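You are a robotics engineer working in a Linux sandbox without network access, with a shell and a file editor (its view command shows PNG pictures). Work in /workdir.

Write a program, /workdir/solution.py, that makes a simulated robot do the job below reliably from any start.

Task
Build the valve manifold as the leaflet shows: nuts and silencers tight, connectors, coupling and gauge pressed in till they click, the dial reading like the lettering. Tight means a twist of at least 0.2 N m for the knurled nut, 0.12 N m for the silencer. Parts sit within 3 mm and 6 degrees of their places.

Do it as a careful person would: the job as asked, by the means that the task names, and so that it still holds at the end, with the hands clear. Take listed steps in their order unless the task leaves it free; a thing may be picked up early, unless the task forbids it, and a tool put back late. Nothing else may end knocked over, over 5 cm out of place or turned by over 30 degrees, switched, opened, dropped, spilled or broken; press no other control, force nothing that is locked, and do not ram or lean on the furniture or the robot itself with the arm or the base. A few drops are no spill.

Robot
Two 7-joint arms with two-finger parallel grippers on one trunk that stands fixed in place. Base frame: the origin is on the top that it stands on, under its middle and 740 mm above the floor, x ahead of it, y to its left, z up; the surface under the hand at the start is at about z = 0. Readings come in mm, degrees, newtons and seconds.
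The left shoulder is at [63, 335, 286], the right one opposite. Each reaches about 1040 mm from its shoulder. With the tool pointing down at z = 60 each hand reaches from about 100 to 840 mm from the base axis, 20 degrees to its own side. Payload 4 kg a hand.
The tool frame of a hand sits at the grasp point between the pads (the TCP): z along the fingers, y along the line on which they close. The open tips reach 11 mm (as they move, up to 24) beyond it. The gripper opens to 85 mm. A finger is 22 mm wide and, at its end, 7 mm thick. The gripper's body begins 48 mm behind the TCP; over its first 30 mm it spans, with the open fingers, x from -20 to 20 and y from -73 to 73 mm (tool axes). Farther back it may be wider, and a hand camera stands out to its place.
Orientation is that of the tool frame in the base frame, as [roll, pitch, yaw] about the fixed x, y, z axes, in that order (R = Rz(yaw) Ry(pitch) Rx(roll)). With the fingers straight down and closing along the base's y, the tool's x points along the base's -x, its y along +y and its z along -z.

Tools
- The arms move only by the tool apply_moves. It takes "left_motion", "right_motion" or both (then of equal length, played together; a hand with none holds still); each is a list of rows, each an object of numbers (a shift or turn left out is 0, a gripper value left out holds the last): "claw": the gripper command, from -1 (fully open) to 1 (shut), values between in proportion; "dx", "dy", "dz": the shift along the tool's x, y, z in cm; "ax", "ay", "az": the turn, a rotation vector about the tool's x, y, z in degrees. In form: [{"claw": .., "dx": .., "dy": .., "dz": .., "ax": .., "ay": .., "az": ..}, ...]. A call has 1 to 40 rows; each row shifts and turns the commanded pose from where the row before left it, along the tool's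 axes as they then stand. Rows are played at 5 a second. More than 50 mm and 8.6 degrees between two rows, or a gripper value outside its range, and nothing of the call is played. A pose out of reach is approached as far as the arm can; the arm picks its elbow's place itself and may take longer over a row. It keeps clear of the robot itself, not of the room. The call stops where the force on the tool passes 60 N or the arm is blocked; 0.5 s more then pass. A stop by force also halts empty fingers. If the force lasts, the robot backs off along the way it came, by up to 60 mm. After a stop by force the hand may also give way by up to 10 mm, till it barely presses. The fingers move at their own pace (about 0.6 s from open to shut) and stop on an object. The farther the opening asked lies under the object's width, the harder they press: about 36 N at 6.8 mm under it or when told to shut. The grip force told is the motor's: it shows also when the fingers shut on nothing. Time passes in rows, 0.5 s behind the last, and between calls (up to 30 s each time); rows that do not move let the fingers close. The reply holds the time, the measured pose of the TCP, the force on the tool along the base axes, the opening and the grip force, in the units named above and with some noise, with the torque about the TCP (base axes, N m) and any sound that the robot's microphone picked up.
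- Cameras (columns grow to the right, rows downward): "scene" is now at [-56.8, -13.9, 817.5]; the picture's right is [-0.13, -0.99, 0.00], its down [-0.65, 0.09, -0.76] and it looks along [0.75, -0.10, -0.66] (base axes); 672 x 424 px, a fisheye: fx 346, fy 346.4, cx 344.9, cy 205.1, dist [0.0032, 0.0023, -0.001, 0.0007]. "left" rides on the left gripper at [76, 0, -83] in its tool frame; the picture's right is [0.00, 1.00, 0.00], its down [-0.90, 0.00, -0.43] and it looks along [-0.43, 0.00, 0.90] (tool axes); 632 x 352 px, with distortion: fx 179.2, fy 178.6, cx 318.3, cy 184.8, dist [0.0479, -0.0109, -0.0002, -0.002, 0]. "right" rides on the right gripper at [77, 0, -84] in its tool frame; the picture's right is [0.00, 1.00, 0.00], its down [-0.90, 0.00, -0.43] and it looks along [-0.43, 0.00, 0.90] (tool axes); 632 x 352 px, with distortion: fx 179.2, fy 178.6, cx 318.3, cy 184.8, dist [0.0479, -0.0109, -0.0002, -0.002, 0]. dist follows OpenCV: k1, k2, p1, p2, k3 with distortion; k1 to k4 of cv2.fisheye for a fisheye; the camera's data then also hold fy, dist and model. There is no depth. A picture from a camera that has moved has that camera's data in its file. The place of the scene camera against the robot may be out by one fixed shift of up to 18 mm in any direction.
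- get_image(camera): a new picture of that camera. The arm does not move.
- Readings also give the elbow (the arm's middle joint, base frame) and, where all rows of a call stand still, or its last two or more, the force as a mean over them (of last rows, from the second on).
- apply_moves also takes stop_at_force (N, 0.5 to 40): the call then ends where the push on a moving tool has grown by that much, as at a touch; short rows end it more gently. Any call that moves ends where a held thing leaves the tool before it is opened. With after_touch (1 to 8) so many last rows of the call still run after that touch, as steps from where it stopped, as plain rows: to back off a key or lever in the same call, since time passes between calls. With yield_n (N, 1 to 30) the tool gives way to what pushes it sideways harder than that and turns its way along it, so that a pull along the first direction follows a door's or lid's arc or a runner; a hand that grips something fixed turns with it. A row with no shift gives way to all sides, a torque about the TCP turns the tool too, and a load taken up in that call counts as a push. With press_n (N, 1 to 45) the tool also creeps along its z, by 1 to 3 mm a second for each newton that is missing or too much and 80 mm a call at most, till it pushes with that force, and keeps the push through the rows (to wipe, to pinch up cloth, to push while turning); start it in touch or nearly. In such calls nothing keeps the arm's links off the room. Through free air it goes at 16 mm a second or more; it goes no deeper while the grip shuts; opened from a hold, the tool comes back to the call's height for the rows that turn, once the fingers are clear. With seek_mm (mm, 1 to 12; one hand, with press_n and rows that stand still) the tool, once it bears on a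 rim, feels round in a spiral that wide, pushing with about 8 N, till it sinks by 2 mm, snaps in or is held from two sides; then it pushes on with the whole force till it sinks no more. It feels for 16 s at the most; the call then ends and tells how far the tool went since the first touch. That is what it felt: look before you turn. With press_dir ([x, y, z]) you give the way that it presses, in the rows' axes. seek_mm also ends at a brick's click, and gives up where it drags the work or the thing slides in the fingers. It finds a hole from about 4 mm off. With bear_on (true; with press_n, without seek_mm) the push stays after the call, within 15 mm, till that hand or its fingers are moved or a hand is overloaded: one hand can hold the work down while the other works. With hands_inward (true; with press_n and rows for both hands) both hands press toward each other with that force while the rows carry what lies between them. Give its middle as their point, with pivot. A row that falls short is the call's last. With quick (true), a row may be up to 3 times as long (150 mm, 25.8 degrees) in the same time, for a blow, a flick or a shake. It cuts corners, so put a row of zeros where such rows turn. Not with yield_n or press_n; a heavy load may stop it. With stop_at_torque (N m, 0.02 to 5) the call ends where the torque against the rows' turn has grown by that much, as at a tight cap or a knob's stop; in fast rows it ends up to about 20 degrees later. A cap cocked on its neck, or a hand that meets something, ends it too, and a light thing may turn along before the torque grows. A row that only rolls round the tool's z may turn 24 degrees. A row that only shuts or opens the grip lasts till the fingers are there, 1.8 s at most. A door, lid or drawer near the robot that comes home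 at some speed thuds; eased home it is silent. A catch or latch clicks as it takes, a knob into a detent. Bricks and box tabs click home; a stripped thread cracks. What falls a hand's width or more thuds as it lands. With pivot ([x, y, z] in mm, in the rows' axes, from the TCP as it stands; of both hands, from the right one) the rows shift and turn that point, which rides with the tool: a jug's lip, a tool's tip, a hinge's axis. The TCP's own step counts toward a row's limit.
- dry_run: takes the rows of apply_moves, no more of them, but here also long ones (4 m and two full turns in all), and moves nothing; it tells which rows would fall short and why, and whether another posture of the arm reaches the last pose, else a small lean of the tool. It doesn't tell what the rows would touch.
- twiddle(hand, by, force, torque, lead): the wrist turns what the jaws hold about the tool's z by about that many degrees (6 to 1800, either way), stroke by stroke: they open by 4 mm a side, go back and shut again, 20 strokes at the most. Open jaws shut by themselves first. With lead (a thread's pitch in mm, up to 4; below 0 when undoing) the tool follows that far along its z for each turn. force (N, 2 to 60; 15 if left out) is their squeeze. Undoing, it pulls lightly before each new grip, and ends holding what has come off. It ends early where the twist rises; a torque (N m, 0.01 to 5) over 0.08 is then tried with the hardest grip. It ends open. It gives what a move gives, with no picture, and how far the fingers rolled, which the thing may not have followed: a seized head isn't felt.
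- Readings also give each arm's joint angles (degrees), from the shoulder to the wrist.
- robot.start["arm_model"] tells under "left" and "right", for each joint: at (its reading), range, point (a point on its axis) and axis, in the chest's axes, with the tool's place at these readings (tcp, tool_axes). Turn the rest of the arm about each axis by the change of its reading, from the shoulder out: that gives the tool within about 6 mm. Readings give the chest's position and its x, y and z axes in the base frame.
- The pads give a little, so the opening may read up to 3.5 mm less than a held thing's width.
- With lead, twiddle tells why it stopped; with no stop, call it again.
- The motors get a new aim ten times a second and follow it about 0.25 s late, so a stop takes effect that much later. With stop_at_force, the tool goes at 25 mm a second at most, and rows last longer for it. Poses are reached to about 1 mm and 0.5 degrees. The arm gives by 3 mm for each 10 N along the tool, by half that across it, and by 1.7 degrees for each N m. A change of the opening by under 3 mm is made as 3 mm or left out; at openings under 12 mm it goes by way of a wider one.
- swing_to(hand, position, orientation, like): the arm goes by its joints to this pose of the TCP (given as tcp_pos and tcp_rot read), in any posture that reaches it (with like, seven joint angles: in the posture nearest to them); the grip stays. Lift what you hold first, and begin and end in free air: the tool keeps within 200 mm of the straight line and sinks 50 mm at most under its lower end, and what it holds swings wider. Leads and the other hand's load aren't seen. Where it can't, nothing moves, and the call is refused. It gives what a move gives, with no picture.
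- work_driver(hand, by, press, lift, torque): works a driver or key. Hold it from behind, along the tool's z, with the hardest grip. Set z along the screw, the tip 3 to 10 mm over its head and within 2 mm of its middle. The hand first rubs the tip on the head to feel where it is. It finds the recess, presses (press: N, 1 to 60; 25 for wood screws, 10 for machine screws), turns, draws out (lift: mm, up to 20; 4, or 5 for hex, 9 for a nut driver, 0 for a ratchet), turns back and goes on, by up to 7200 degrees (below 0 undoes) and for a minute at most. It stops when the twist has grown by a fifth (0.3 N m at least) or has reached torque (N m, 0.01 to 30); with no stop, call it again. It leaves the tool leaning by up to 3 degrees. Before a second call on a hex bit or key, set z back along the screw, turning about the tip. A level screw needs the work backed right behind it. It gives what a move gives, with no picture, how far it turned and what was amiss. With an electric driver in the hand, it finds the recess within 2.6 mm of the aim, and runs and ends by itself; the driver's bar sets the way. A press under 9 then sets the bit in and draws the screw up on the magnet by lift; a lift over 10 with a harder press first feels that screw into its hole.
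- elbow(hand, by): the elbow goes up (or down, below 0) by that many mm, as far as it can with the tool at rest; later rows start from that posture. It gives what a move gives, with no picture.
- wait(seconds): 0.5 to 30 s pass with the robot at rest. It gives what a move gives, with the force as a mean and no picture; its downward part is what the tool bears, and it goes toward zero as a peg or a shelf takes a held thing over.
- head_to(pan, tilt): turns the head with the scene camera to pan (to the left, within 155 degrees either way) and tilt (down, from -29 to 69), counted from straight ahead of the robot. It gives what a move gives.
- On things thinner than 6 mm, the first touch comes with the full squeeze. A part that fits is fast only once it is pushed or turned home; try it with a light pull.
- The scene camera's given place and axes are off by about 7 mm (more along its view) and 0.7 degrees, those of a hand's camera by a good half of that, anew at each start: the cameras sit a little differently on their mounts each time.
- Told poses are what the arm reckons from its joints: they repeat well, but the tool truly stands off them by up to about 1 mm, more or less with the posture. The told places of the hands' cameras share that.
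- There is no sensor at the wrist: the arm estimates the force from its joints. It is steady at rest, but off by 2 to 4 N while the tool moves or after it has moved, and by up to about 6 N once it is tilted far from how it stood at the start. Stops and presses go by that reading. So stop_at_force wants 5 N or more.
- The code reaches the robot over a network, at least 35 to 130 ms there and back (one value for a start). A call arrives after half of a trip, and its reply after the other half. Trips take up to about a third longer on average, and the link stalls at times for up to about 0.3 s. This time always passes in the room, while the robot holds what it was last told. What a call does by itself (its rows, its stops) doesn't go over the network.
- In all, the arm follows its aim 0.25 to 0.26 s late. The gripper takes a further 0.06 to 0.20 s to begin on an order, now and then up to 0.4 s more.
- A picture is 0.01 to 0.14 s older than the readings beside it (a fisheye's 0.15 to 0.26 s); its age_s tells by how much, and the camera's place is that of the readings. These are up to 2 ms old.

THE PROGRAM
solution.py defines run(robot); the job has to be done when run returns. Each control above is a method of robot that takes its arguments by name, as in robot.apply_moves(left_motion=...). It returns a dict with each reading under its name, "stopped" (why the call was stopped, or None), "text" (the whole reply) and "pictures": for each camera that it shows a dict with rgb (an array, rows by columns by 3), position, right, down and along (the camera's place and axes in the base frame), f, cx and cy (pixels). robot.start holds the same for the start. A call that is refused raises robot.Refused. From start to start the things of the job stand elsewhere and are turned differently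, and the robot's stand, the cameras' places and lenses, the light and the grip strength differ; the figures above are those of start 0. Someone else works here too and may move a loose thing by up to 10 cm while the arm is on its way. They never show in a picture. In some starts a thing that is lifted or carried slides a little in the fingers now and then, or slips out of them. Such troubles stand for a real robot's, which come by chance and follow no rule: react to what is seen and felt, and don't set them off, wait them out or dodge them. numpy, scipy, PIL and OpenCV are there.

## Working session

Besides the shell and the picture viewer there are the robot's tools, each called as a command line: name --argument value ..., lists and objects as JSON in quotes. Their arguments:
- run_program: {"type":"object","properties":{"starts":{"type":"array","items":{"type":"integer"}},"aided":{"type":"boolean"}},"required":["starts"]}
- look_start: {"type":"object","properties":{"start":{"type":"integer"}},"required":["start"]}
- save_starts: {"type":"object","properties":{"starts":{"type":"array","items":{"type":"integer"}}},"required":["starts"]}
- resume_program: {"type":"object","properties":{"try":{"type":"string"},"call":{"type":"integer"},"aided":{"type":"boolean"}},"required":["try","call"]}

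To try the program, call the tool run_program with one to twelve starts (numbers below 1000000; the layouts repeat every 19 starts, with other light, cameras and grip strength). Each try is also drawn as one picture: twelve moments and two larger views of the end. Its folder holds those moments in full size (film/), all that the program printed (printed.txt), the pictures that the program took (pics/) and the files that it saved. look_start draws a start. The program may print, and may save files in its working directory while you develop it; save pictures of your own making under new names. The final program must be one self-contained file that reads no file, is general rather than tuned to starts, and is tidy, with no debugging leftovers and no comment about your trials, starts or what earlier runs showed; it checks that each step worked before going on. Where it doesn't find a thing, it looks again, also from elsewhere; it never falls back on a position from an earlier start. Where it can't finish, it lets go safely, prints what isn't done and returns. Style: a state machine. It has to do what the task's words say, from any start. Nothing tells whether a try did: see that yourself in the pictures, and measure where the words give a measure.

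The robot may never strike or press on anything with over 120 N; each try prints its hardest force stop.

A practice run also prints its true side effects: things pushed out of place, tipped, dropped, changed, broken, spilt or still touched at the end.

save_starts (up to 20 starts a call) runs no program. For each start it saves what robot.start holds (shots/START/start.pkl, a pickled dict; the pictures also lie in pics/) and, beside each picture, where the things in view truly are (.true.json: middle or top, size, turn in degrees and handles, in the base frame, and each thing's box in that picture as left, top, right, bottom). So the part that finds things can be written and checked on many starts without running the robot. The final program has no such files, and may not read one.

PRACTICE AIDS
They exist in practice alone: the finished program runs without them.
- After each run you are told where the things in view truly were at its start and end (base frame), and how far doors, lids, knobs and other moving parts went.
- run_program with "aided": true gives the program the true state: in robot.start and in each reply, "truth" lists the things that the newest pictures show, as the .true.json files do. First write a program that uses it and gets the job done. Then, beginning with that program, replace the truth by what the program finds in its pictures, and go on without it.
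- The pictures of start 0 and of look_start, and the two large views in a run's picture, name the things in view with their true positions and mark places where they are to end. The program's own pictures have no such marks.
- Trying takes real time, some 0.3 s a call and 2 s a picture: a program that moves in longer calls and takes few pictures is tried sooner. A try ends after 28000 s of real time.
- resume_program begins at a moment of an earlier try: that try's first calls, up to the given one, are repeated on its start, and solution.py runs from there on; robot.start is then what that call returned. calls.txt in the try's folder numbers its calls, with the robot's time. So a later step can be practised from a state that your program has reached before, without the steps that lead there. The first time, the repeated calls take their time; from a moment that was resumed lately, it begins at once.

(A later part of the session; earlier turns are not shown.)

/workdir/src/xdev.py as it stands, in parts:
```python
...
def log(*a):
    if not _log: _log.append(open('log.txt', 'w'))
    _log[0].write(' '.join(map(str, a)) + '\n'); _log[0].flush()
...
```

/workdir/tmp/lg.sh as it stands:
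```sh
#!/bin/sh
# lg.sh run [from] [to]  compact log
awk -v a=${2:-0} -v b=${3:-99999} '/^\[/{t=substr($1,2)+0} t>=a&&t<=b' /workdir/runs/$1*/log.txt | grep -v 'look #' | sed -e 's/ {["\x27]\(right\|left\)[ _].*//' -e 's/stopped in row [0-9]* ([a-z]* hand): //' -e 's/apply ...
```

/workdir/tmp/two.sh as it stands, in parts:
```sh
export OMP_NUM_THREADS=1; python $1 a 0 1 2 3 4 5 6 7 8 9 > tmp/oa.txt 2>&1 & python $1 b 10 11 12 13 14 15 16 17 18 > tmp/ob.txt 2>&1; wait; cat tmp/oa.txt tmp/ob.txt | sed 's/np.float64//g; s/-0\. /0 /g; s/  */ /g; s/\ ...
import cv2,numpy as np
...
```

```bash
cd /workdir; W=330 tmp/lg.sh 019_start3 880 | sed -e 's/ | refit [a-z]* m0.[89][0-9] d\[[^]]*\]//g' -e "s/{'by': 90.0[^}]*}//g" -e 's/stop:None heard:None//g' -e "s/{'stop_at_force': 7.0}//g" | grep -v '^\[[0-9]*s lift$'
```

```text
[890s grasp | feel short-0.6 miss[-0.3 -0.5]  | grip 30.0
[899s carry | hold [-0.5 -0.7 0.2 -0.1 -0.5 0.2] 1.15/0.89 nominal 1.15 TRUE[1.2 0.7 0.1] tilt 0/0
[904s insert | hold [-0.2 -0.1 0. -0.1 -0.1 0.1] 1.13/0.87 nominal 1.13 TRUE[0.4 0.4 0.1] tilt 0/0 | c458  z83.0 F[-0.9, -1.5, 1.1] w30.0 stop:force heard:None  | feel short2.1 miss[-0.5 0.5] h0.3
[910s release | add coil p[313.9 -222.3 53.9] yaw-47.6 tilt0.0 placed
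[915s verify | standing coil c2.1 m0.89 [-0.2 -0.2 -0.4 -0.4 -0.1 0.1] | -> HOME
[915s choose | PLAN right c20 w30 seat | lean0^ sl0 op14 arc(0, 168) at[411. 152. 22.] | lean0^ sl0 op14 arc(0, 168) at[274. -179. 54.] cpu1
[915s approach | part c1.2 m0.99 [0. 0.3 0. 0. 0. 0.2] | part c1.7 m0.94 [0.1 -0.1 0. -0. -0. -0.2]
[923s grasp | feel short0.2 miss[-0.1 0.4]  | grip 30.0
[932s carry | hold [0.3 -0.4 0.4 -0.1 -0.3 -0.1] 1.08/0.88 nominal 1.08 TRUE[0.8 0.6 -0.2] tilt 0/0
[936s insert | hold [-0.2 0.1 -0.3 0. -0.1 0.1] 1.19/0.93 nominal 1.19 TRUE[0.6 0.4 -0.3] tilt 1/0 | c484  z82.5 F[-2.1, 0.7, 0.3] w30.0 stop:force heard:None  | feel short2.0 miss[-0.6 -0. ] h0.3
[943s release | add coil p[275. -179.4 53.9] yaw-47.6 tilt0.0 placed
[947s verify | standing coil c2.0 m0.93 [-0.2 0.3 1. 0.9 -0.2 -0.2] | -> HOME
[947s choose | PLAN right c20 w30 seat | lean0^ sl0 op14 arc(0, 168) at[400. 212. 22.] | lean0^ sl0 op14 arc(0, 168) at[236. -136. 54.] cpu1
[947s approach | part c1.3 m0.99 [0. 0.3 0. 0. -0. -0.3] | part c1.8 m0.97 [-0. 0.1 -0. -0. 0. 0.1]
[956s grasp | feel short-0.3 miss[-0.5 -0.1]  | grip 30.0
[965s carry | hold [0.7 -0.6 0.2 -0.1 -0.1 0.1] 1.10/0.90 nominal 1.10 TRUE[0.2 0.4 -0.3] tilt 0/0
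[970s insert | hold [-0.1 -0.2 0. 0. 0. 0. ] 1.12/0.91 nominal 1.12 TRUE[0.3 -0.1 0.6] tilt 0/0 | c510  z83.0 F[0.2, -0.1, 0.5] w30.0 stop:force heard:None  | feel short2.2 miss[-0. -0.] h0.1
[976s release | add coil p[235.6 -136.5 53.9] yaw-47.5 tilt0.0 placed
[980s verify | standing coil c1.9 m0.88 [-0.3 -0.3 -0.3 -0.4 -0.1 -0.9] | -> HOME
[980s choose | PLAN right c13 w25 seat | lean0v sl0 op14 arc(0, 168) at[220. -561. 22.] | lean0^ sl0 op14 arc[0, 168] at[314. -222. 85.] cpu4
[980s approach | part c1.0 m0.97 [0.2 0.1 0. 0. 0. -0.1] | part c1.0 m0.95 [0.1 0. 0. 0. 0. 0. ]
[994s grasp | feel short-0.6 miss[0.4 0.3]  | grip 24.8
[1003s carry | hold [-0.3 -0.4 -0.4 -0. 0.1 0. ] 1.10/0.97 nominal 1.10 TRUE[1. 0.6 -0.2] tilt 0/0
[1008s insert | hold [0. -0.2 -0.3 -0. 0.2 0. ] 0.96/0.97 nominal 0.96 TRUE[0.8 0.2 -0.2] tilt 0/0 | c536  z119.6 F[1.0, 1.2, 0.0] w24.8 stop:force heard:None  | feel short10.5 miss[0.4 -0.5] h8.4
[1013s tighten | c573 twiddle  z114.1 F[-1.3, 0.2, -1.8] w40.7   | c575 twiddle  z113.6 F[-0.2, 1.0, 1.4] w40.3   | c577 twiddle  z
[1154s release | add knurled nut p[313.4 -222.2 85.5] yaw-32.6 tilt0.0 placed
[1158s verify | standing knurled nut c1.1 m0.90 [0.3 0. 0.4 -0.2 0.2 0. ] | -> HOME
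[1158s choose | PLAN right c45 w25 seat | lean4v sl0 op14 arc(0, 168) at[221. -500. 22.] | lean4v sl0 op14 arc[0, 168] at[275. -179. 85.] cpu1
[1158s approach | part c1.3 m0.97 [0.3 -0.4 0. 0. -0. -0. ] | part c0.7 m0.97 [0. 0.1 0. 0. -0. -0.1]
[1166s grasp | feel short-0.7 miss[0.4 -0.1]  | grip 24.8
[1175s carry | hold [0.6 -0.4 -0.2 0.1 -0.4 -0. ] 0.83/0.95 nominal 0.83 TRUE[0.4 0.5 -0.2] tilt 0/0
[1180s insert | hold [-0. -0. -0.3 0.1 0.2 0. ] 0.69/0.96 nominal 0.69 TRUE[0.3 0.1 -0.2] tilt 0/0 | c603  z119.5 F[0.4, 1.7, -1.0] w24.8 stop:force heard:None  | feel short10.2 miss[-0.2 -0.3] h8.2
[1185s tighten | c640 twiddle  z113.5 F[0.4, -0.1, -0.1] w40.3   | c642 twiddle  z113.9 F[-1.7, 0.4, 0.8] w38.1 stop:the twist at the wrist rose to the torque asked for heard:None 
[1311s release | add knurled nut p[274.9 -179.3 85.5] yaw132.4 tilt0.0 placed
[1316s verify | standing knurled nut c0.3 m0.99 [-0.6 -0.8 2. 0.4 -0.2 0. ] | -> HOME
[1316s choose | PLAN right c30 w25 seat | lean15v sl0 op14 arc(0, 168) at[220. -439. 22.] | lean15v sl0 op14 arc(0, 168) at[236. -136. 86.] cpu0
[1316s approach | part c0.7 m0.97 [0.2 -0.2 0. -0. -0. -0.1] | part c0.6 m0.94 [0.2 0. 0. 0. -0. 0.1]
[1323s grasp | feel short-0.4 miss[-1.1 0.4]  | grip 26.6
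[1332s carry | hold [0.9 0. 0. -0.2 -0.3 0. ] 0.76/0.90 nominal 0.76 TRUE[0.3 0.6 0.6] tilt 0/0
[1338s insert | hold [0.2 0.2 -0.2 0.1 -0.2 -0. ] 0.90/0.88 nominal 0.90 TRUE[-0.5 0.6 -0.2] tilt 1/0 | c668  z119.5 F[1.8, 0.0, -0.8] w26.6 stop:force heard:None  | feel short9.7 miss[-0.1 -0.3] h7.6
[1342s release | add knurled nut p[236.1 -136.3 85.5] yaw-152.7 tilt0.0 placed
[1346s verify | standing knurled nut c1.1 m0.96 [-0.2 0.4 6.7 -0.3 0.1 -0. ] | -> standing
[1346s choose | PLAN right c10 w25 seat | lean0^ sl0 op14 arc[0, 168] at[236. -136. 85.] | lean0^ sl0 op14 arc[0, 168] at[236. -136. 85.] cpu1
[1346s approach | part c1.2 m0.97 [0.3 -0.6 0. -0. -0. 0. ] | part c1.3 m0.97 [0. 0. 0. -0. 0. 0.2]
[1353s grasp | feel short0.0 miss[0.1 -0.3]  | grip 24.8
[1357s tighten | c720 twiddle  z113.5 F[1.8, 0.7, -2.4] w40.7   | c722 twiddle  z114.5 F[0.3, -0.6, -0.9] w40.7   | c724 twiddle  z
[1510s release | add knurled nut p[235.8 -136.2 85.5] yaw12.4 tilt0.0 placed
[1514s verify | standing knurled nut c1.0 m0.99 [0.2 0.2 0.5 -0. 0.1 -0. ] | -> HOME
[1514s choose
[1514s examine | identify connector c1.7 m0.87 M2.40 p[464.5 -410.8 12. ] yaw-51.8 tilt90.0 | add connector p[464.5 -410.8 12. ] yaw-51.8 tilt90.0 loose
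[1526s choose | PLAN right c16 w24 seat | lean0v sl0 op14 arc(0, 168) at[293. -561. 22.] | lean0^ sl0 op14 arc(0, 168) at[287. -246. 66.] cpu1
[1526s approach | part c1.0 m0.93 [0.3 -0.1 -0. 0. 0. -0.6] | part c0.7 m0.91 [-0.1 0. -0. -0. -0. 0.1]
[1538s grasp | feel short0.2 miss[0. 0.5]  | grip 24.1
[1547s carry | hold [0.5 -0.6 0.1 -0.2 -0. 0.1] 1.26/0.96 nominal 1.26 TRUE[1.1 0.9 0.5] tilt 0/0
[1551s insert | hold [-0.1 0.1 0. -0.2 0.1 0.1] 1.05/0.88 nominal 1.05 TRUE[0.7 1.1 0.2] tilt 0/0 | c759  z100.8 F[-0.7, -1.2, 2.6] w24.1 stop:force heard:None  | feel short10.5 miss[-0.5 0.2] h8.5
[1556s press | c760 {'press_n': 28.0, 'seek_mm': 4} z93.1 F[-0.7, -0.3, 0.6] w24.1 stop:it sank and bears again, or is held fro heard:snap  | pressed h0.8 off[-0.2 -0. ]
[1560s release | add connector p[287.1 -246.1 65.8] yaw-47.5 tilt0.0 placed
[1564s verify | standing connector c0.8 m0.91 [-0. -0.2 0.5 0.2 0.1 -0.4] | -> HOME
[1564s choose | PLAN right c17 w24 seat | lean0v sl0 op14 arc(0, 168) at[294. -499. 22.] | lean0^ sl0 op14 arc(0, 168) at[248. -203. 66.] cpu0
[1564s approach | part c1.0 m0.82 [0.5 -0.1 -0. -0. 0. -0.3] | part c0.6 m0.88 [0.1 -0. -0. -0. 0. -0.7]
[1571s grasp | feel short0.4 miss[0.2 -0. ]  | grip 24.1
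[1580s carry | hold [0.2 -0.4 -0.2 0.1 -0. -0. ] 1.22/0.99 nominal 1.22 TRUE[0.8 0.5 -0.3] tilt 0/0
[1585s insert | hold [0.2 -0.7 0.2 0.1 0.3 -0.1] 1.06/0.91 nominal 1.06 TRUE[1.2 0.2 0.2] tilt 0/0 | c786  z99.9 F[-1.0, -0.3, -1.9] w24.1 stop:force heard:None  | feel short9.4 miss[0.5 0.5] h7.2
[1590s press | c787 {'press_n': 28.0, 'seek_mm': 4} z93.9 F[0.9, 0.3, 0.6] w24.1 stop:it sank and bears again, or is held fro heard:snap  | pressed h1.2 off[0.5 -0.3]
[1600s release | add connector p[247.9 -203.4 65.9] yaw-47.5 tilt0.0 placed
[1604s verify | standing connector c0.5 m0.92 [0.1 -0. 0.5 0.2 0.2 0.2] | -> HOME
[1604s choose | PLAN right c58 w38 pocket | lean30v sl0 op14 arc(0, 168) at[464. -411. 12.] | lean60^ sl0 op14 arc(0, 168) at[293. -560. 22.] cpu1
[1604s approach | part c1.2 m0.90 [0. -0.1 -0.3 0.4 -0. 0. ] | part c0.7 m0.91 [0. 0.1 -0. -0.5 -0. 0. ]
[1611s grasp | feel short-0.2 miss[0.1 -0.2]  | grip 38.1
[1621s carry | hold [-1.4 -0.5 1.5 0.1 0.4 -0. ] 1.16/0.84 nominal 1.11 TRUE[0.7 -0.3 1.4] tilt 0/0
[1629s insert | hold [-0.1 -0.1 0.3 0.2 -0.3 -0. ] 1.20/0.81 nominal 1.20 TRUE[1. -0.2 1.2] tilt 0/1 | feel short1.0 miss[0.4 0.1] h-1.3
[1635s release | add connector p[292.8 -560.6 21.8] yaw-90.1 tilt0.0 placed
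[1640s verify | standing connector c1.7 m0.86 [0.3 -0.2 -1.2 0.1 0.3 -1. ] | -> standing
[1640s choose | PLAN right c23 w24 seat | lean0^ sl0 op14 arc(0, 168) at[293. -561. 21.] | lean0^ sl0 op14 arc(0, 168) at[209. -161. 66.] cpu0
[1640s approach | part c1.0 m0.89 [0.7 -0.8 0. 0. -0. -0.2] | part c0.7 m0.93 [-0.1 -0.3 0. -0. 0. 0.1]
[1651s grasp | feel short-0.4 miss[0.4 0.1]  | grip 24.1
[1659s carry | hold [0. -0.6 3.7 -0. 0.3 0. ] 1.15/0.89 nominal 0.74 TRUE[1.7 1.1 1. ] tilt 1/0
[1665s insert | hold [0.2 -0. -0.3 -0.1 0.1 0. ] 0.99/0.86 nominal 0.99 TRUE[1.3 1. 1. ] tilt 1/0 | refit plate m0.79 d[0.2 0. -0. ] | c841  z105.0 F[-2.2, -1.6, 1.1] w24.1 stop:force heard:None  | feel short9.8 miss[-1.8 -0.5] h8.1
[1670s press | c842 {'press_n': 28.0, 'seek_mm': 4} z96.9 F[-1.2, 0.3, 0.2] w24.1 stop:it sank and bears again, or is held fro heard:snap  | pressed h-0.0 off[-1.8 -0.5]
[1676s release | add connector p[209. -160.8 65.9] yaw-47.4 tilt0.0 placed
[1680s verify | standing connector c-0.0 m0.93 [-0.8 -0.1 0.5 0.2 -0.5 -2. ] | -> HOME
[1680s choose
[1680s examine | identify gauge c0.5 m0.85 M1.27 p[481.3 -568.5 20.1] yaw92.8 tilt90.0 | add gauge p[481.3 -568.5 20.1] yaw92.8 tilt90.0 loose
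[1694s choose | PLAN right c32 w40 table | lean0^ sl0 op14 arc(0, 168) at[481. -568. 20.] | lean0v sl0 op14 arc(0, 168) at[380. -86. 20.] cpu5
[1694s approach | part c1.2 m0.85 [-0.1 0. 0.1 0. 0.7 0. ] | part c1.1 m0.68 [0.1 0. 0.1 0. -0.1 -0. ]
[1708s grasp | feel short-0.1 miss[-0.2 0.4]  | grip 39.2
[1718s carry | hold [-0.1 0.4 0. 0. 0.8 -0.2] 0.80/0.70 nominal 0.80 
[1722s insert | hold [-0.1 0.4 -0.2 -0. -0.1 0.1] 0.74/0.64 nominal 0.74  | feel short2.6 miss[0.4 0.5] h-0.2
[1729s release | add gauge p[380.1 -85.6 19.9] yaw-0.0 tilt90.1 loose
[1734s choose | PLAN right c26 w40 pocket | lean45^ sl0 op14 arc(0, 168) at[380. -86. 20.] | lean45v sl0 op14 arc(0, 168) at[421. -500. 22.] cpu1
[1734s approach | part c1.5 m0.81 [1. 0. 0.4 0. -0.6 -0. ] | part c1.6 m0.80 [-0.2 0. 0.1 -0. -0.2 -0. ]
[1741s grasp | feel short0.6 miss[0.3 -0.4]  | grip 39.2
[1751s carry | hold [-0.5 0.5 0.1 -0.1 1.7 0. ] 0.49/0.70 nominal 0.49  | refit tings m1.00 d[0.1 -0.2 -0.1]
[1759s insert | hold [-0.1 0.9 0.2 0. 0.4 0. ] 0.61/0.66 nominal 0.61  | refit tings m0.79 d[-0.2 -0.2 0.1] | c902  z63.2 F[1.5, 2.9, 4.2] w39.2 stop:force heard:None  | feel short18.2 miss[-0.3 -0.1] h16.2 | c903 {'press_n': 10.0, 'seek_mm': 4} z63.0 F[4.5, 4.4, 7.1] w39.2   | pressed h
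[1782s back_off
[1785s rethink
[1785s carry | hold [-0.2 0.4 0.3 1.1 -0.4 -0.1] 0.80/0.74 nominal 0.80 
[1788s insert | hold [-0.3 -0.3 0.2 0.5 0.5 -0. ] 0.92/0.81 nominal 0.92  | refit tings m0.78 d[-0.1 0.1 0.1] | c913  z63.2 F[0.4, 2.0, 1.9] w39.2 stop:force heard:None  | feel short18.2 miss[-0.2 -0. ] h16.3 | c914 {'press_n': 10.0, 'seek_mm': 4} z63.1 F[-0.7, -0.8, 11.0] w39.2   | pres
[1810s back_off
[1814s rethink
[1814s carry | hold [-0.4 0.1 0.2 0.1 -1.2 0. ] 0.83/0.76 nominal 0.83  | refit tings m1.00 d[-0. 0.1 -0.2]
[1816s insert | hold [0.3 -0.3 0.1 0.1 0.6 0. ] 0.90/0.74 nominal 0.90  | c924  z63.4 F[-0.1, 2.1, 3.3] w39.2 stop:force heard:None  | feel short18.7 miss[-0.5 -0.3] h16.2 | c925 {'press_n': 10.0, 'seek_mm': 4} z63.3 F[1.1, 4.5, 7.8] w39.2   | pressed h
[1839s back_off
[1843s rethink
[1843s carry | hold [-0.3 0.2 0.2 0.2 0. -0. ] 0.81/0.75 nominal 0.81 
[1844s insert | hold [0.3 -0.2 0.2 -0.1 0.5 0. ] 0.95/0.79 nominal 0.95  | c935  z63.2 F[-1.7, 2.9, 3.6] w39.2 stop:force heard:None  | feel short17.9 miss[-0.5 -0.1] h15.9 | c936 {'press_n': 10.0, 'seek_mm': 4} z63.0 F[0.4, 2.9, 9.3] w39.2   | pressed h1
[1867s back_off
[1871s rethink
[1871s carry | hold [-2.9 -0.8 2.7 -0.9 0.9 0.1] 1.13/0.71 nominal 1.13 
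[1879s rethink
[1879s carry | hold [-4.7 -0.5 6.5 -0.7 0.2 0. ] 1.34/0.88 nominal 1.23 
[1881s rethink
[1881s let_go | c947  z40.5 F[-0.7, -2.2, -0.9] w39.2 stop:force heard:None  | feel short40.5 miss[-0.7 -0.2] h-5.3
[1892s choose
[1892s search | identify gauge c1.1 m0.87 M1.75 p[390.1 -100.6 20.1] yaw-150.8 tilt90.0 | add gauge p[390.1 -100.6 20.1] yaw-150.8 tilt90.0 loose
[1902s choose
[1902s examine | identify gauge c0.7 m0.86 M1.50 p[389.8 -100.6 20.1] yaw-150.7 tilt90.0 | add gauge p[389.8 -100.6 20.1] yaw-150.7 tilt90.0 loose
[1914s choose | PLAN right c27 w40 pocket | lean45^ sl0 op14 arc(0, 168) at[390. -101. 20.] | lean45v sl0 op14 arc(0, 168) at[421. -499. 22.] cpu1
[1914s approach | part c1.4 m0.89 [0.6 0. -0.5 -0. -0.4 0. ] | part c-1.2 m0.37 [0. 0. -0.1 -0. -0. 0. ]
[1932s choose
[1932s examine
[1944s choose
[1944s search | identify gauge c1.4 m0.71 M1.82 p[446.6 -182.4 23.3] yaw-142.0 tilt101.2 | add gauge p[446.6 -182.4 23.3] yaw-142.0 tilt101.2 loose
[1955s choose
[1955s examine | identify gauge c0.9 m0.85 M1.65 p[445.5 -181.9 20.1] yaw-136.8 tilt90.0 | add gauge p[445.5 -181.9 20.1] yaw-136.8 tilt90.0 loose
[1968s choose | PLAN right c26 w40 pocket | lean45^ sl0 op14 arc(0, 168) at[446. -182. 20.] | lean45v sl0 op14 arc(0, 168) at[421. -499. 22.] cpu1
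[1968s approach | part c1.6 m0.87 [0.6 0. 0.4 -0. 0.3 0. ] | part c1.6 m0.81 [-0.1 0. -0. -0. -0.5 -0. ]
[1982s grasp | feel short0.2 miss[-0.3 -0.2]  | grip 40.0
[1991s carry | hold [-0.2 0.5 -0. -0.6 1.3 0. ] 0.63/0.72 nominal 0.63 
[2000s insert | hold [-0.2 -0.1 -0.1 -0.3 0.6 0. ] 0.81/0.79 nominal 0.81  | c1016  z49.0 F[-1.8, 3.8, 3.6] w40.0 stop:force heard:None  | feel short3.8 miss[0.6 -0.1] h2.0
[2007s release | add gauge p[420.6 -499.4 21.8] yaw45.1 tilt0.0 placed
[2011s verify | standing gauge c1.8 m0.87 [0.1 0.2 0.7 -0.5 0.1 -0.1] | -> standing
[2011s choose | PLAN right c101 w40 seat | lean4^ sl0 op14 arc(0, 168) at[421. -499. 23.] | lean4^ sl0 op7 arc(0, 168) at[165. -136. 28.] cpu1
[2011s approach | part c1.6 m0.77 [-0. -0.4 -0. -0. -0. 0. ] | needle -46.31527035461647
[2018s choose | PLAN right c101 w40 seat | lean4^ sl0 op14 arc(0, 168) at[421. -499. 23.] | lean4^ sl0 op7 arc(0, 168) at[165. -136. 28.] cpu1
[2018s approach | part c2.2 m0.72 [0. -0. -0. -0. 0. -0.2] | needle -0.3078766974637688 | part c2.0 m0.82 [-0. 0. -0. -0. -0. 0.] | needle 0.5249831738445323
[2026s grasp | feel short-0.2 miss[0.4 0.3]  | grip 39.6
[2035s carry | hold [-0.1 0.2 0.2 0.5 0.7 0. ] 1.46/0.90 nominal 1.46  | needle 0.020668693226525647
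[2044s insert | hold [0.2 0.3 0. 0. -0.1 -0. ] 1.21/0.90 nominal 1.21  | needle -1.536760998022885 | refit plate m0.76 d[-0.1 -0.1 0. ] | c1046  z70.3 F[-1.0, 1.8, 1.5] w39.6 stop:force heard:None  | feel short3.6 miss[-0.2 0.3] h2.0
[2050s press | c1047 {'press_n': 28.0, 'seek_mm': 4} z68.2 F[6.3, 2.5, -0.1] w39.6 stop:it sank and bears again, or is held fro heard:snap  | pressed h-0.1 off[-1.1 -0.1]
[2058s release | add gauge p[165.8 -136.4 28. ] yaw-47.3 tilt0.0 placed
[2063s verify | refit plate m0.75 d[-0.2 -0.2 -0. ] | standing gauge c0.4 m0.86 [-0.1 -0. 0.4 0.1 -0.3 0.1] | -> HOME
[2063s choose | PLAN right c17 w19 seat | lean0^ sl0 op14 arc(0, 168) at[357. -560. 22.] | lean0v sl0 op14 arc(0, 168) at[308. -291. 28.] cpu3
[2063s approach | part c1.7 m0.94 [-0.5 -0.1 -0. 0. -0. -0.1] | part c1.6 m0.95 [0.1 0. 0. 0. 0. 0. ]
[2075s grasp | feel short-0.4 miss[0.2 -0.1]  | grip 18.9
[2084s carry | hold [0.4 0.2 1.9 0.4 1.2 -0. ] 0.78/0.93 nominal 0.75  | refit plate m0.77 d[0.1 -0.1 -0.1]
[2088s insert | hold [-0.1 0.4 -0.1 -0.1 0.4 0. ] 0.90/0.94 nominal 0.90  | c1073  z67.8 F[1.1, 1.3, -0.2] w18.5 stop:force heard:None  | feel short14.1 miss[0.2 -0.7] h11.4
[2094s press | c1074 {'press_n': 28.0, 'seek_mm': 4} z57.0 F[-0.3, 1.1, 0.4] w18.5 stop:it sank and bears again, or is held fro heard:snap  | pressed h0.6 off[0.1 -1. ]
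[2098s release | add coupling p[307.3 -291. 27.9] yaw-167.5 tilt0.0 placed
[2102s verify | refit plate m0.78 d[0. 0.3 -0.2] | standing coupling c2.1 m0.94 [-0.1 0.3 0.4 0.1 -0.1 -0. ] | -> HOME
[2102s choose
[2102s check_all | standing silencer c1.9 m0.91 [0.2 0. 2.7 0. 0. 0. ] | standing silencer c2.4 m0.87 [0. -0. 0.7 0.1 0.1 -0.1] | standing knurled nut c1.4 m0.95 [-0.1 -0. 0.4 -0. 0.1 0. ] | standing knurled nut c1.2 m0.92 [-0.2 0. 0.3 -0.1 -0.1 -0. ] | standing knurled nut c1.0 m0.95 [-0.1 -0
[2121s choose
[2121s finish |END 2130.7
```

View /workdir/runs/019_start3/film.png

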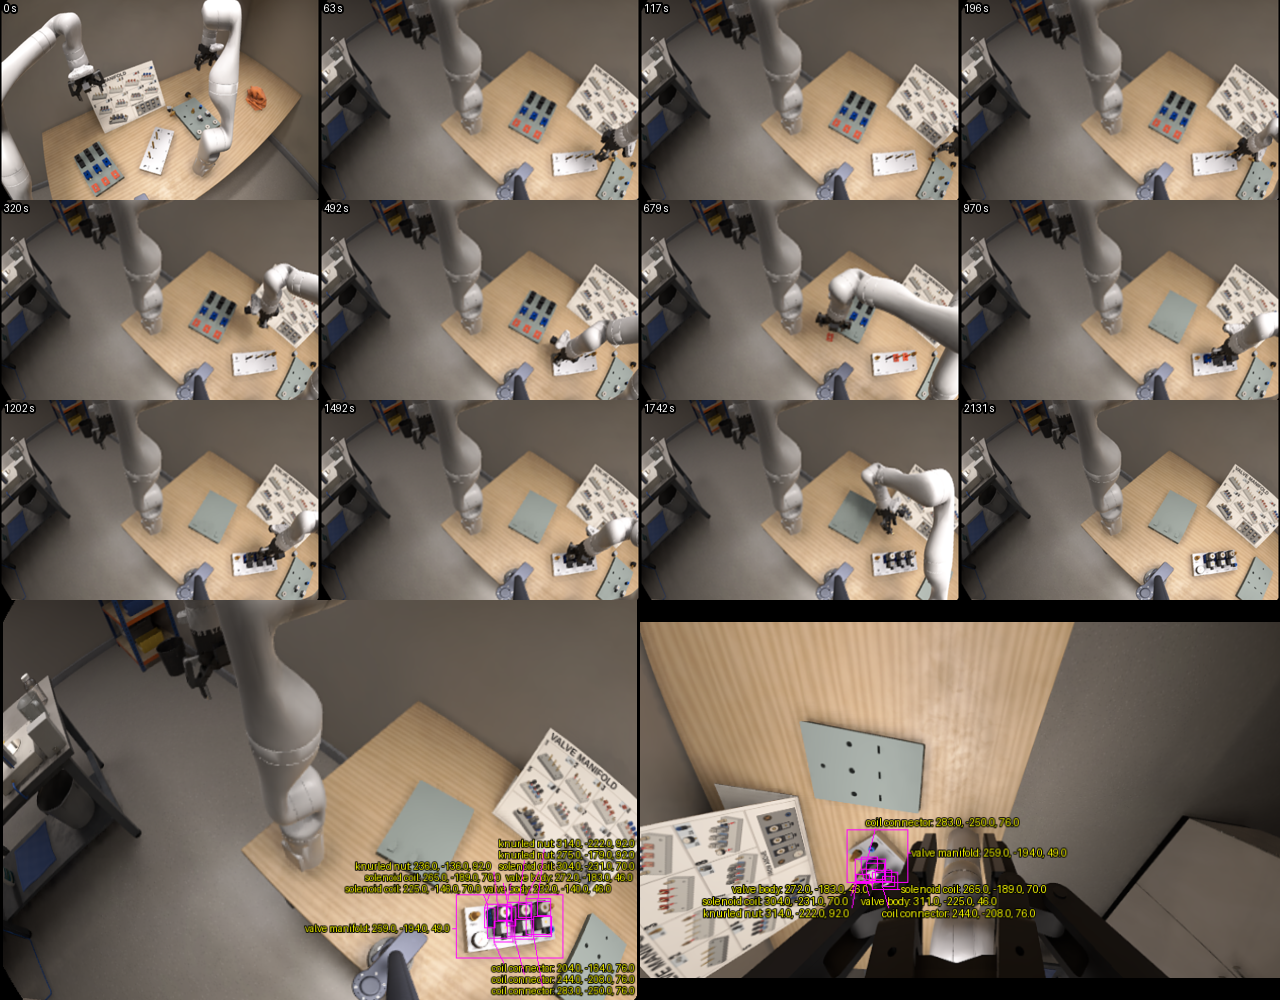

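```bash
cd /workdir && cat > tmp/lg.sh <<'E'
#!/bin/sh
# lg.sh run [from] [to]  compact log
awk -v a=${2:-0} -v b=${3:-99999} '/^\[/{t=substr($1,2)+0} t>=a&&t<=b' /workdir/runs/$1*/log.txt | sed -e 's/ *look #\([0-9]*\) .*/#\1/' -e 's/stopped in row [0-9]* ([a-z]* hand): //' -e 's/apply_moves //' -e 's/the force on the tool changed.* heard/force heard/' -e 's/  */ /g' -e 's/\[ /[/g' -e "s/{'by': [^}]*}//g" -e 's/ stop:None//' -e 's/ heard:None//' -e "s/{'stop_at_force': 7.0} //" -e 's/ F\[[^]]*\]//' -e 's/ nominal [0-9.]*//' -e 's/ arc(0, 168)//g' -e 's/-0\. /0 /g; s/-0\.\]/0]/g' | grep -v '^ refit [a-z]* m0.[89][0-9] d\[-*0[.0-9]* -*0[.0-9]* -*0[.0-9]* *\]' | awk '/^\[/{if(l)print l; l=$1" "$3; next} {l=l"|"$0} END{print l}' | grep -v '^\[[0-9]*s \(lift\|choose\)$' | cut -c1-${W:-330}
E
tmp/lg.sh 019_start8 0 80; tmp/lg.sh 019_start0 1000 1135; tmp/lg.sh 019_start6 1750 2030
```

```text
[0s survey|#0|#1|#2| seek aflet m0.51 d[0. 0. 0.]| seek parts m0.63 d[0. 0. 0.]| seek plate m0.66 d[0. 0. 0.]| seek tings m0.55 d[0. 0. 0.]
[23s inspect|#3| seek plate m0.43 d[14.1 -5.7 1. ]|#4|#5|#6| calibrate n0 [0. 0. 0. 0. 0. 0.]|#7| calibrate n0 [0. 0. 0. 0. 0. 0.]|#8| calibrate n0 [0. 0. 0. 0. 0. 0.]|!! Setback in inspect: the pictures of the plate disagree
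[74s recover
[74s survey|#9|#10|#11| seek aflet m0.51 d[0. 0. 0.]| seek parts m0.61 d[0. 0. 0.]| seek plate m0.65 d[0. 0. 0.]| seek tings m0.58 d[0. 0. 0.]
[1000s carry|#79| hold [0. 0.2 0.2 -0.2 -0.1 0.1] 1.26/0.84 TRUE[-0.3 0.5 0.3] tilt 0/0
[1007s insert|#80| hold [-0.1 0 0.3 0 -0.1 0.2] 1.21/0.83 TRUE[-0.2 0.5 0.8] tilt 0/0| c476 z82.7 w29.9 stop:force | feel short1.4 miss[-0.2 -0.5] h-0.6
[1014s release| add coil p[318. -169.3 54.2] yaw3.4 tilt0.0 placed|#81
[1019s verify| standing coil c1.9 m0.87 [0.2 -0.5 -0.9 -0.1 0 -0.4]| -> HOME
[1019s choose| PLAN right c18 w30 seat | lean0v sl0 op14 at[417. 207. 22.] | lean0v sl0 op14 at[376. -166. 54.] cpu3
[1019s approach|#82| part c1.3 m0.96 [0. 0.2 0 0 0 0.1]|#83| part c1.9 m0.95 [0.1 0 0 0 0 -0.1]
[1032s grasp| feel short-0.4 miss[-0.1 0.1] | grip 29.9
[1041s carry|#84| hold [-0.4 -0.3 0.2 0.2 -0.1 0. ] 1.30/0.88 TRUE[-0.2 0.1 0.8] tilt 0/0
[1049s insert|#85| hold [-0.1 0.5 0.4 -0.1 0. 0. ] 1.27/0.85 TRUE[-0.2 0.6 1.1] tilt 0/0| feel short2.1 miss[-0.1 -0.1] h-0.6
[1055s release| add coil p[376.1 -166. 54.2] yaw3.3 tilt0.0 placed|#86
[1060s verify| standing coil c1.8 m0.85 [-0.2 -0.5 -1.1 -0.3 -0.2 -0.3]| -> HOME
[1060s choose| PLAN right c28 w30 seat | lean0v sl0 op14 at[415. 268. 22.] | lean0v sl0 op14 at[260. -172. 54.] cpu1
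[1060s approach|#87| part c1.2 m0.92 [0 0.2 0 0. 0. 0.1]|#88| refit parts m0.74 d[-0.1 -0.2 0. ]| part c-1.3 m0.40 [0.1 0.2 0 0. 0. 0 ]
[1073s examine|#89| seek plate m0.47 d[-0.6 4.2 0.3]|#90|#91|#92| calibrate n0 [0. 0. 0. 0. 0. 0.]|#93| calibrate n0 [0. 0. 0. 0. 0. 0.]|#94| calibrate n0 [0. 0. 0. 0. 0. 0.]|!! Setback in examine: the pictures of the plate disagree
[1129s recover
[1129s examine|#95| seek plate m0.47 d[1. -4.2 0.1]|#96|#97|#98| calibrate n0 [0. 0. 0. 0. 0. 0.]|#99| calibrate n0 [0. 0. 0. 0. 0. 0.]|#100| calibrate n0 [0. 0. 0. 0. 0. 0.]|!! Setback in examine: the pictures of the plate disagree
[1754s insert|#122| hold [-0.3 0 -0.1 0. 0.1 0 ] 0.82/0.75 TRUE[0.2 0.8 0.5] tilt 90/90| c804 z28.2 w24.1 stop:force | feel short2.6 miss[-0.1 -0.2] h0.1
[1762s release| add connector p[300. 289.3 12.1] yaw180.0 tilt89.9 loose|#123
[1766s choose| PLAN right c85 w24 pocket | lean45^ sl0 op14 at[300. 289. 12.] | lean45v sl0 op14 at[165. 31. 22.] cpu1
[1766s approach|#124| seek plate m0.89 d[-2. 0. 0]|#125|#126|#127| calibrate n4 [-2.3 -1.6 1.8 0.2 0.4 -0.1]| adjust [-2. -1.7 1.5 0.1 0.3 -0.2]|#128| part c2.6 m0.92 [0.5 0 0.1 0 -0.9 0. ]|#129| part c2.3 m0.88 [-0.1 0. 0 0. 0.1 0 ]
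[1818s grasp| feel short-0.0 miss[-0.3 0.1] | grip 24.1
[1827s carry|!! Setback in carry: there is no free way
[1827s recover
[1827s rethink
[1827s carry|#130| hold [-0.2 0.6 -0.1 -0.3 0 0 ] 1.48/0.86 TRUE[-1.7 -1. 0.6] tilt 90/90
[1836s insert|#131| hold [-2.1 0.2 2.8 0.9 0.1 0 ] 1.47/0.86 TRUE[-0.7 -1.1 3.5] tilt 90/90
[1841s rethink
[1841s carry|#132| hold [-0.5 0.2 -0.2 0.1 -1. 0 ] 1.55/0.91 TRUE[-0.2 -1.3 3.3] tilt 90/89
[1843s insert|#133| hold [0.5 0 0. 0.5 1.6 0 ] 1.58/0.91 TRUE[0. -1. 4.] tilt 91/92| feel short-0.2 miss[-0.2 0. ] h-2.3
[1850s release| add connector p[-9.4 180.2 9.8] yaw-90.1 tilt90.2 loose|#134
[1854s choose| PLAN right c54 w24 pocket | lean45^ sl0 op14 at[-9. 180. 10.] | lean45v sl0 op14 at[166. 31. 22.] cpu1
[1854s approach|#135| part c2.4 m0.83 [-0.1 0 0.8 0 0.4 0. ]|#136| part c2.6 m0.88 [0.1 0. 0 0 0.2 0. ]
[1860s grasp| feel short0.2 miss[0.1 0. ] | grip 24.1
[1869s carry|!! Setback in carry: there is no free way
[1869s recover
[1869s rethink
[1869s carry|#137| hold [0.5 0.6 0. -0.1 -0.5 0 ] 1.45/0.80 TRUE[-0.9 -0.5 2.5] tilt 90/90
[1871s insert|#138| hold [0.4 0.2 0 0.6 0.1 0 ] 1.44/0.81 TRUE[-1.3 -0.6 2.4] tilt 90/90| feel short-0.1 miss[0.2 0.3] h-1.6
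[1878s release| add connector p[-8.3 180.1 10.5] yaw-90.1 tilt90.1 loose|#139
[1883s choose| PLAN right c53 w24 pocket | lean45^ sl0 op14 at[-8. 180. 10.] | lean45v sl0 op14 at[166. 31. 22.] cpu1
[1883s approach|#140| part c2.4 m0.75 [-0.2 0 0.5 0. 0.7 0. ]|#141| part c2.6 m0.87 [-0.1 0 0.1 0 -0.3 0 ]
[1889s grasp| feel short0.7 miss[-0.2 -0.3] | grip 24.5
[1893s lift| c898 {} z155.0 w0.0 stop:the held thing left the tool; the comma heard:thud |!! Setback in lift: the held thing left the tool; the commanded pose is now the measured one
[1898s recover
[1898s search|#142|#143| identify connector c2.7 m0.10 M2.49 p[-57.3 340.4 12. ] yaw89.8 tilt90.0| identify connector c2.7 m0.01 M2.51 p[-113.6 294.8 12. ] yaw61.9 tilt90.0| identify connector c2.7 m0.04 M2.92 p[-116. 262.1 22.8] yaw124.6 tilt71.7| identify gauge c2.7 m0.10 M2.60 p[-56.8 325.9 14.4] yaw61.0 tilt25.0| identify ga
[1938s examine|#146|#147| identify connector c1.4 m0.84 M1.91 p[-23.5 180.9 12. ] yaw-92.5 tilt90.0| add connector p[-23.5 180.9 12. ] yaw-92.5 tilt90.0 loose
[1962s choose| PLAN right c51 w24 pocket | lean45^ sl0 op14 at[-24. 181. 12.] | lean45v sl0 op14 at[166. 33. 22.] cpu2
[1962s approach|#148| part c2.3 m0.79 [0.2 0 0.2 0. 0.1 0 ]|#149| part c2.6 m0.85 [0.1 0 0.1 0. -0.5 0 ]
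[1983s grasp| feel short0.5 miss[0.2 0.2] | grip 24.1
[1993s carry|!! Setback in carry: there is no free way
[1993s recover
[1993s rethink
[1993s carry|#150| hold [-2.1 0.2 2.8 0. -1. 0 ] 1.46/0.90 TRUE[-0.5 -0.2 3.2] tilt 90/89
[1995s insert|#151| hold [0.1 0 -0.1 0.2 -0.2 0 ] 1.48/0.86 TRUE[-0.8 -0.2 2.7] tilt 91/90| feel short0.0 miss[-0.5 0. ] h-2.3
[2002s release| add connector p[-9.3 179.8 9.7] yaw-89.8 tilt89.9 loose|#152
[2006s choose| PLAN right c48 w24 pocket | lean45^ sl0 op14 at[-9. 180. 10.] | lean45v sl0 op14 at[166. 33. 22.] cpu1
[2006s approach|#153| part c2.6 m0.85 [-0.1 0. 1. 0 -0.2 0. ]|#154| part c2.6 m0.82 [0.4 0 -0.2 0 -1.4 0. ]
[2011s grasp| feel short0.1 miss[0.1 -0.4] | grip 24.5
[2020s carry|!! Setback in carry: there is no free way
[2020s recover
[2020s rethink
[2020s carry|#155| hold [1. 0.4 0. 0.3 -0.2 0 ] 1.48/0.84 TRUE[-0.8 -0.6 1.4] tilt 90/90
[2022s insert|#156| hold [-0.1 -0.1 -0.1 0.8 -0.1 -0.1] 1.47/0.85 TRUE[-0.7 -0.6 2.1] tilt 90/90| feel short0.5 miss[0.3 0.6] h-1.6
[2029s release| add connector p[-8.3 181. 10.6] yaw-89.9 tilt90.2 loose|#157
```

```bash
cd /workdir && wc -l src/*.py && cat build.sh && ls runs | tail -12
```

```text
   304 src/a_geometry.py
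    60 src/b_models.py
   231 src/c_vision.py
   128 src/d_arms.py
    85 src/e_rig.py
   179 src/f_search.py
   115 src/g_kinds.py
   185 src/g_plan.py
    83 src/g_sight.py
   122 src/h_bench.py
   299 src/i_planner.py
   132 src/j_pilot.py
   184 src/k_scout.py
   433 src/l_job.py
   103 src/xdev.py
  2643 total
#!/bin/sh
# usage: build.sh [time limit]  -> development build ; build.sh final -> the plain program
cd /workdir
cat src/[a-l]_*.py > solution.py
[ "$1" = final ] || { echo "LIMIT = ${1:-9000}" >> solution.py; cat src/xdev.py >> solution.py; }
python -m pyflakes solution.py 2>/dev/null; python -c "import ast;ast.parse(open('solution.py').read())"; wc -l solution.py
017_start72
017_start73
017_start74
017_start75
018_start0
018_start3
018_start4
018_start6
019_start0
019_start3
019_start6
019_start8
```

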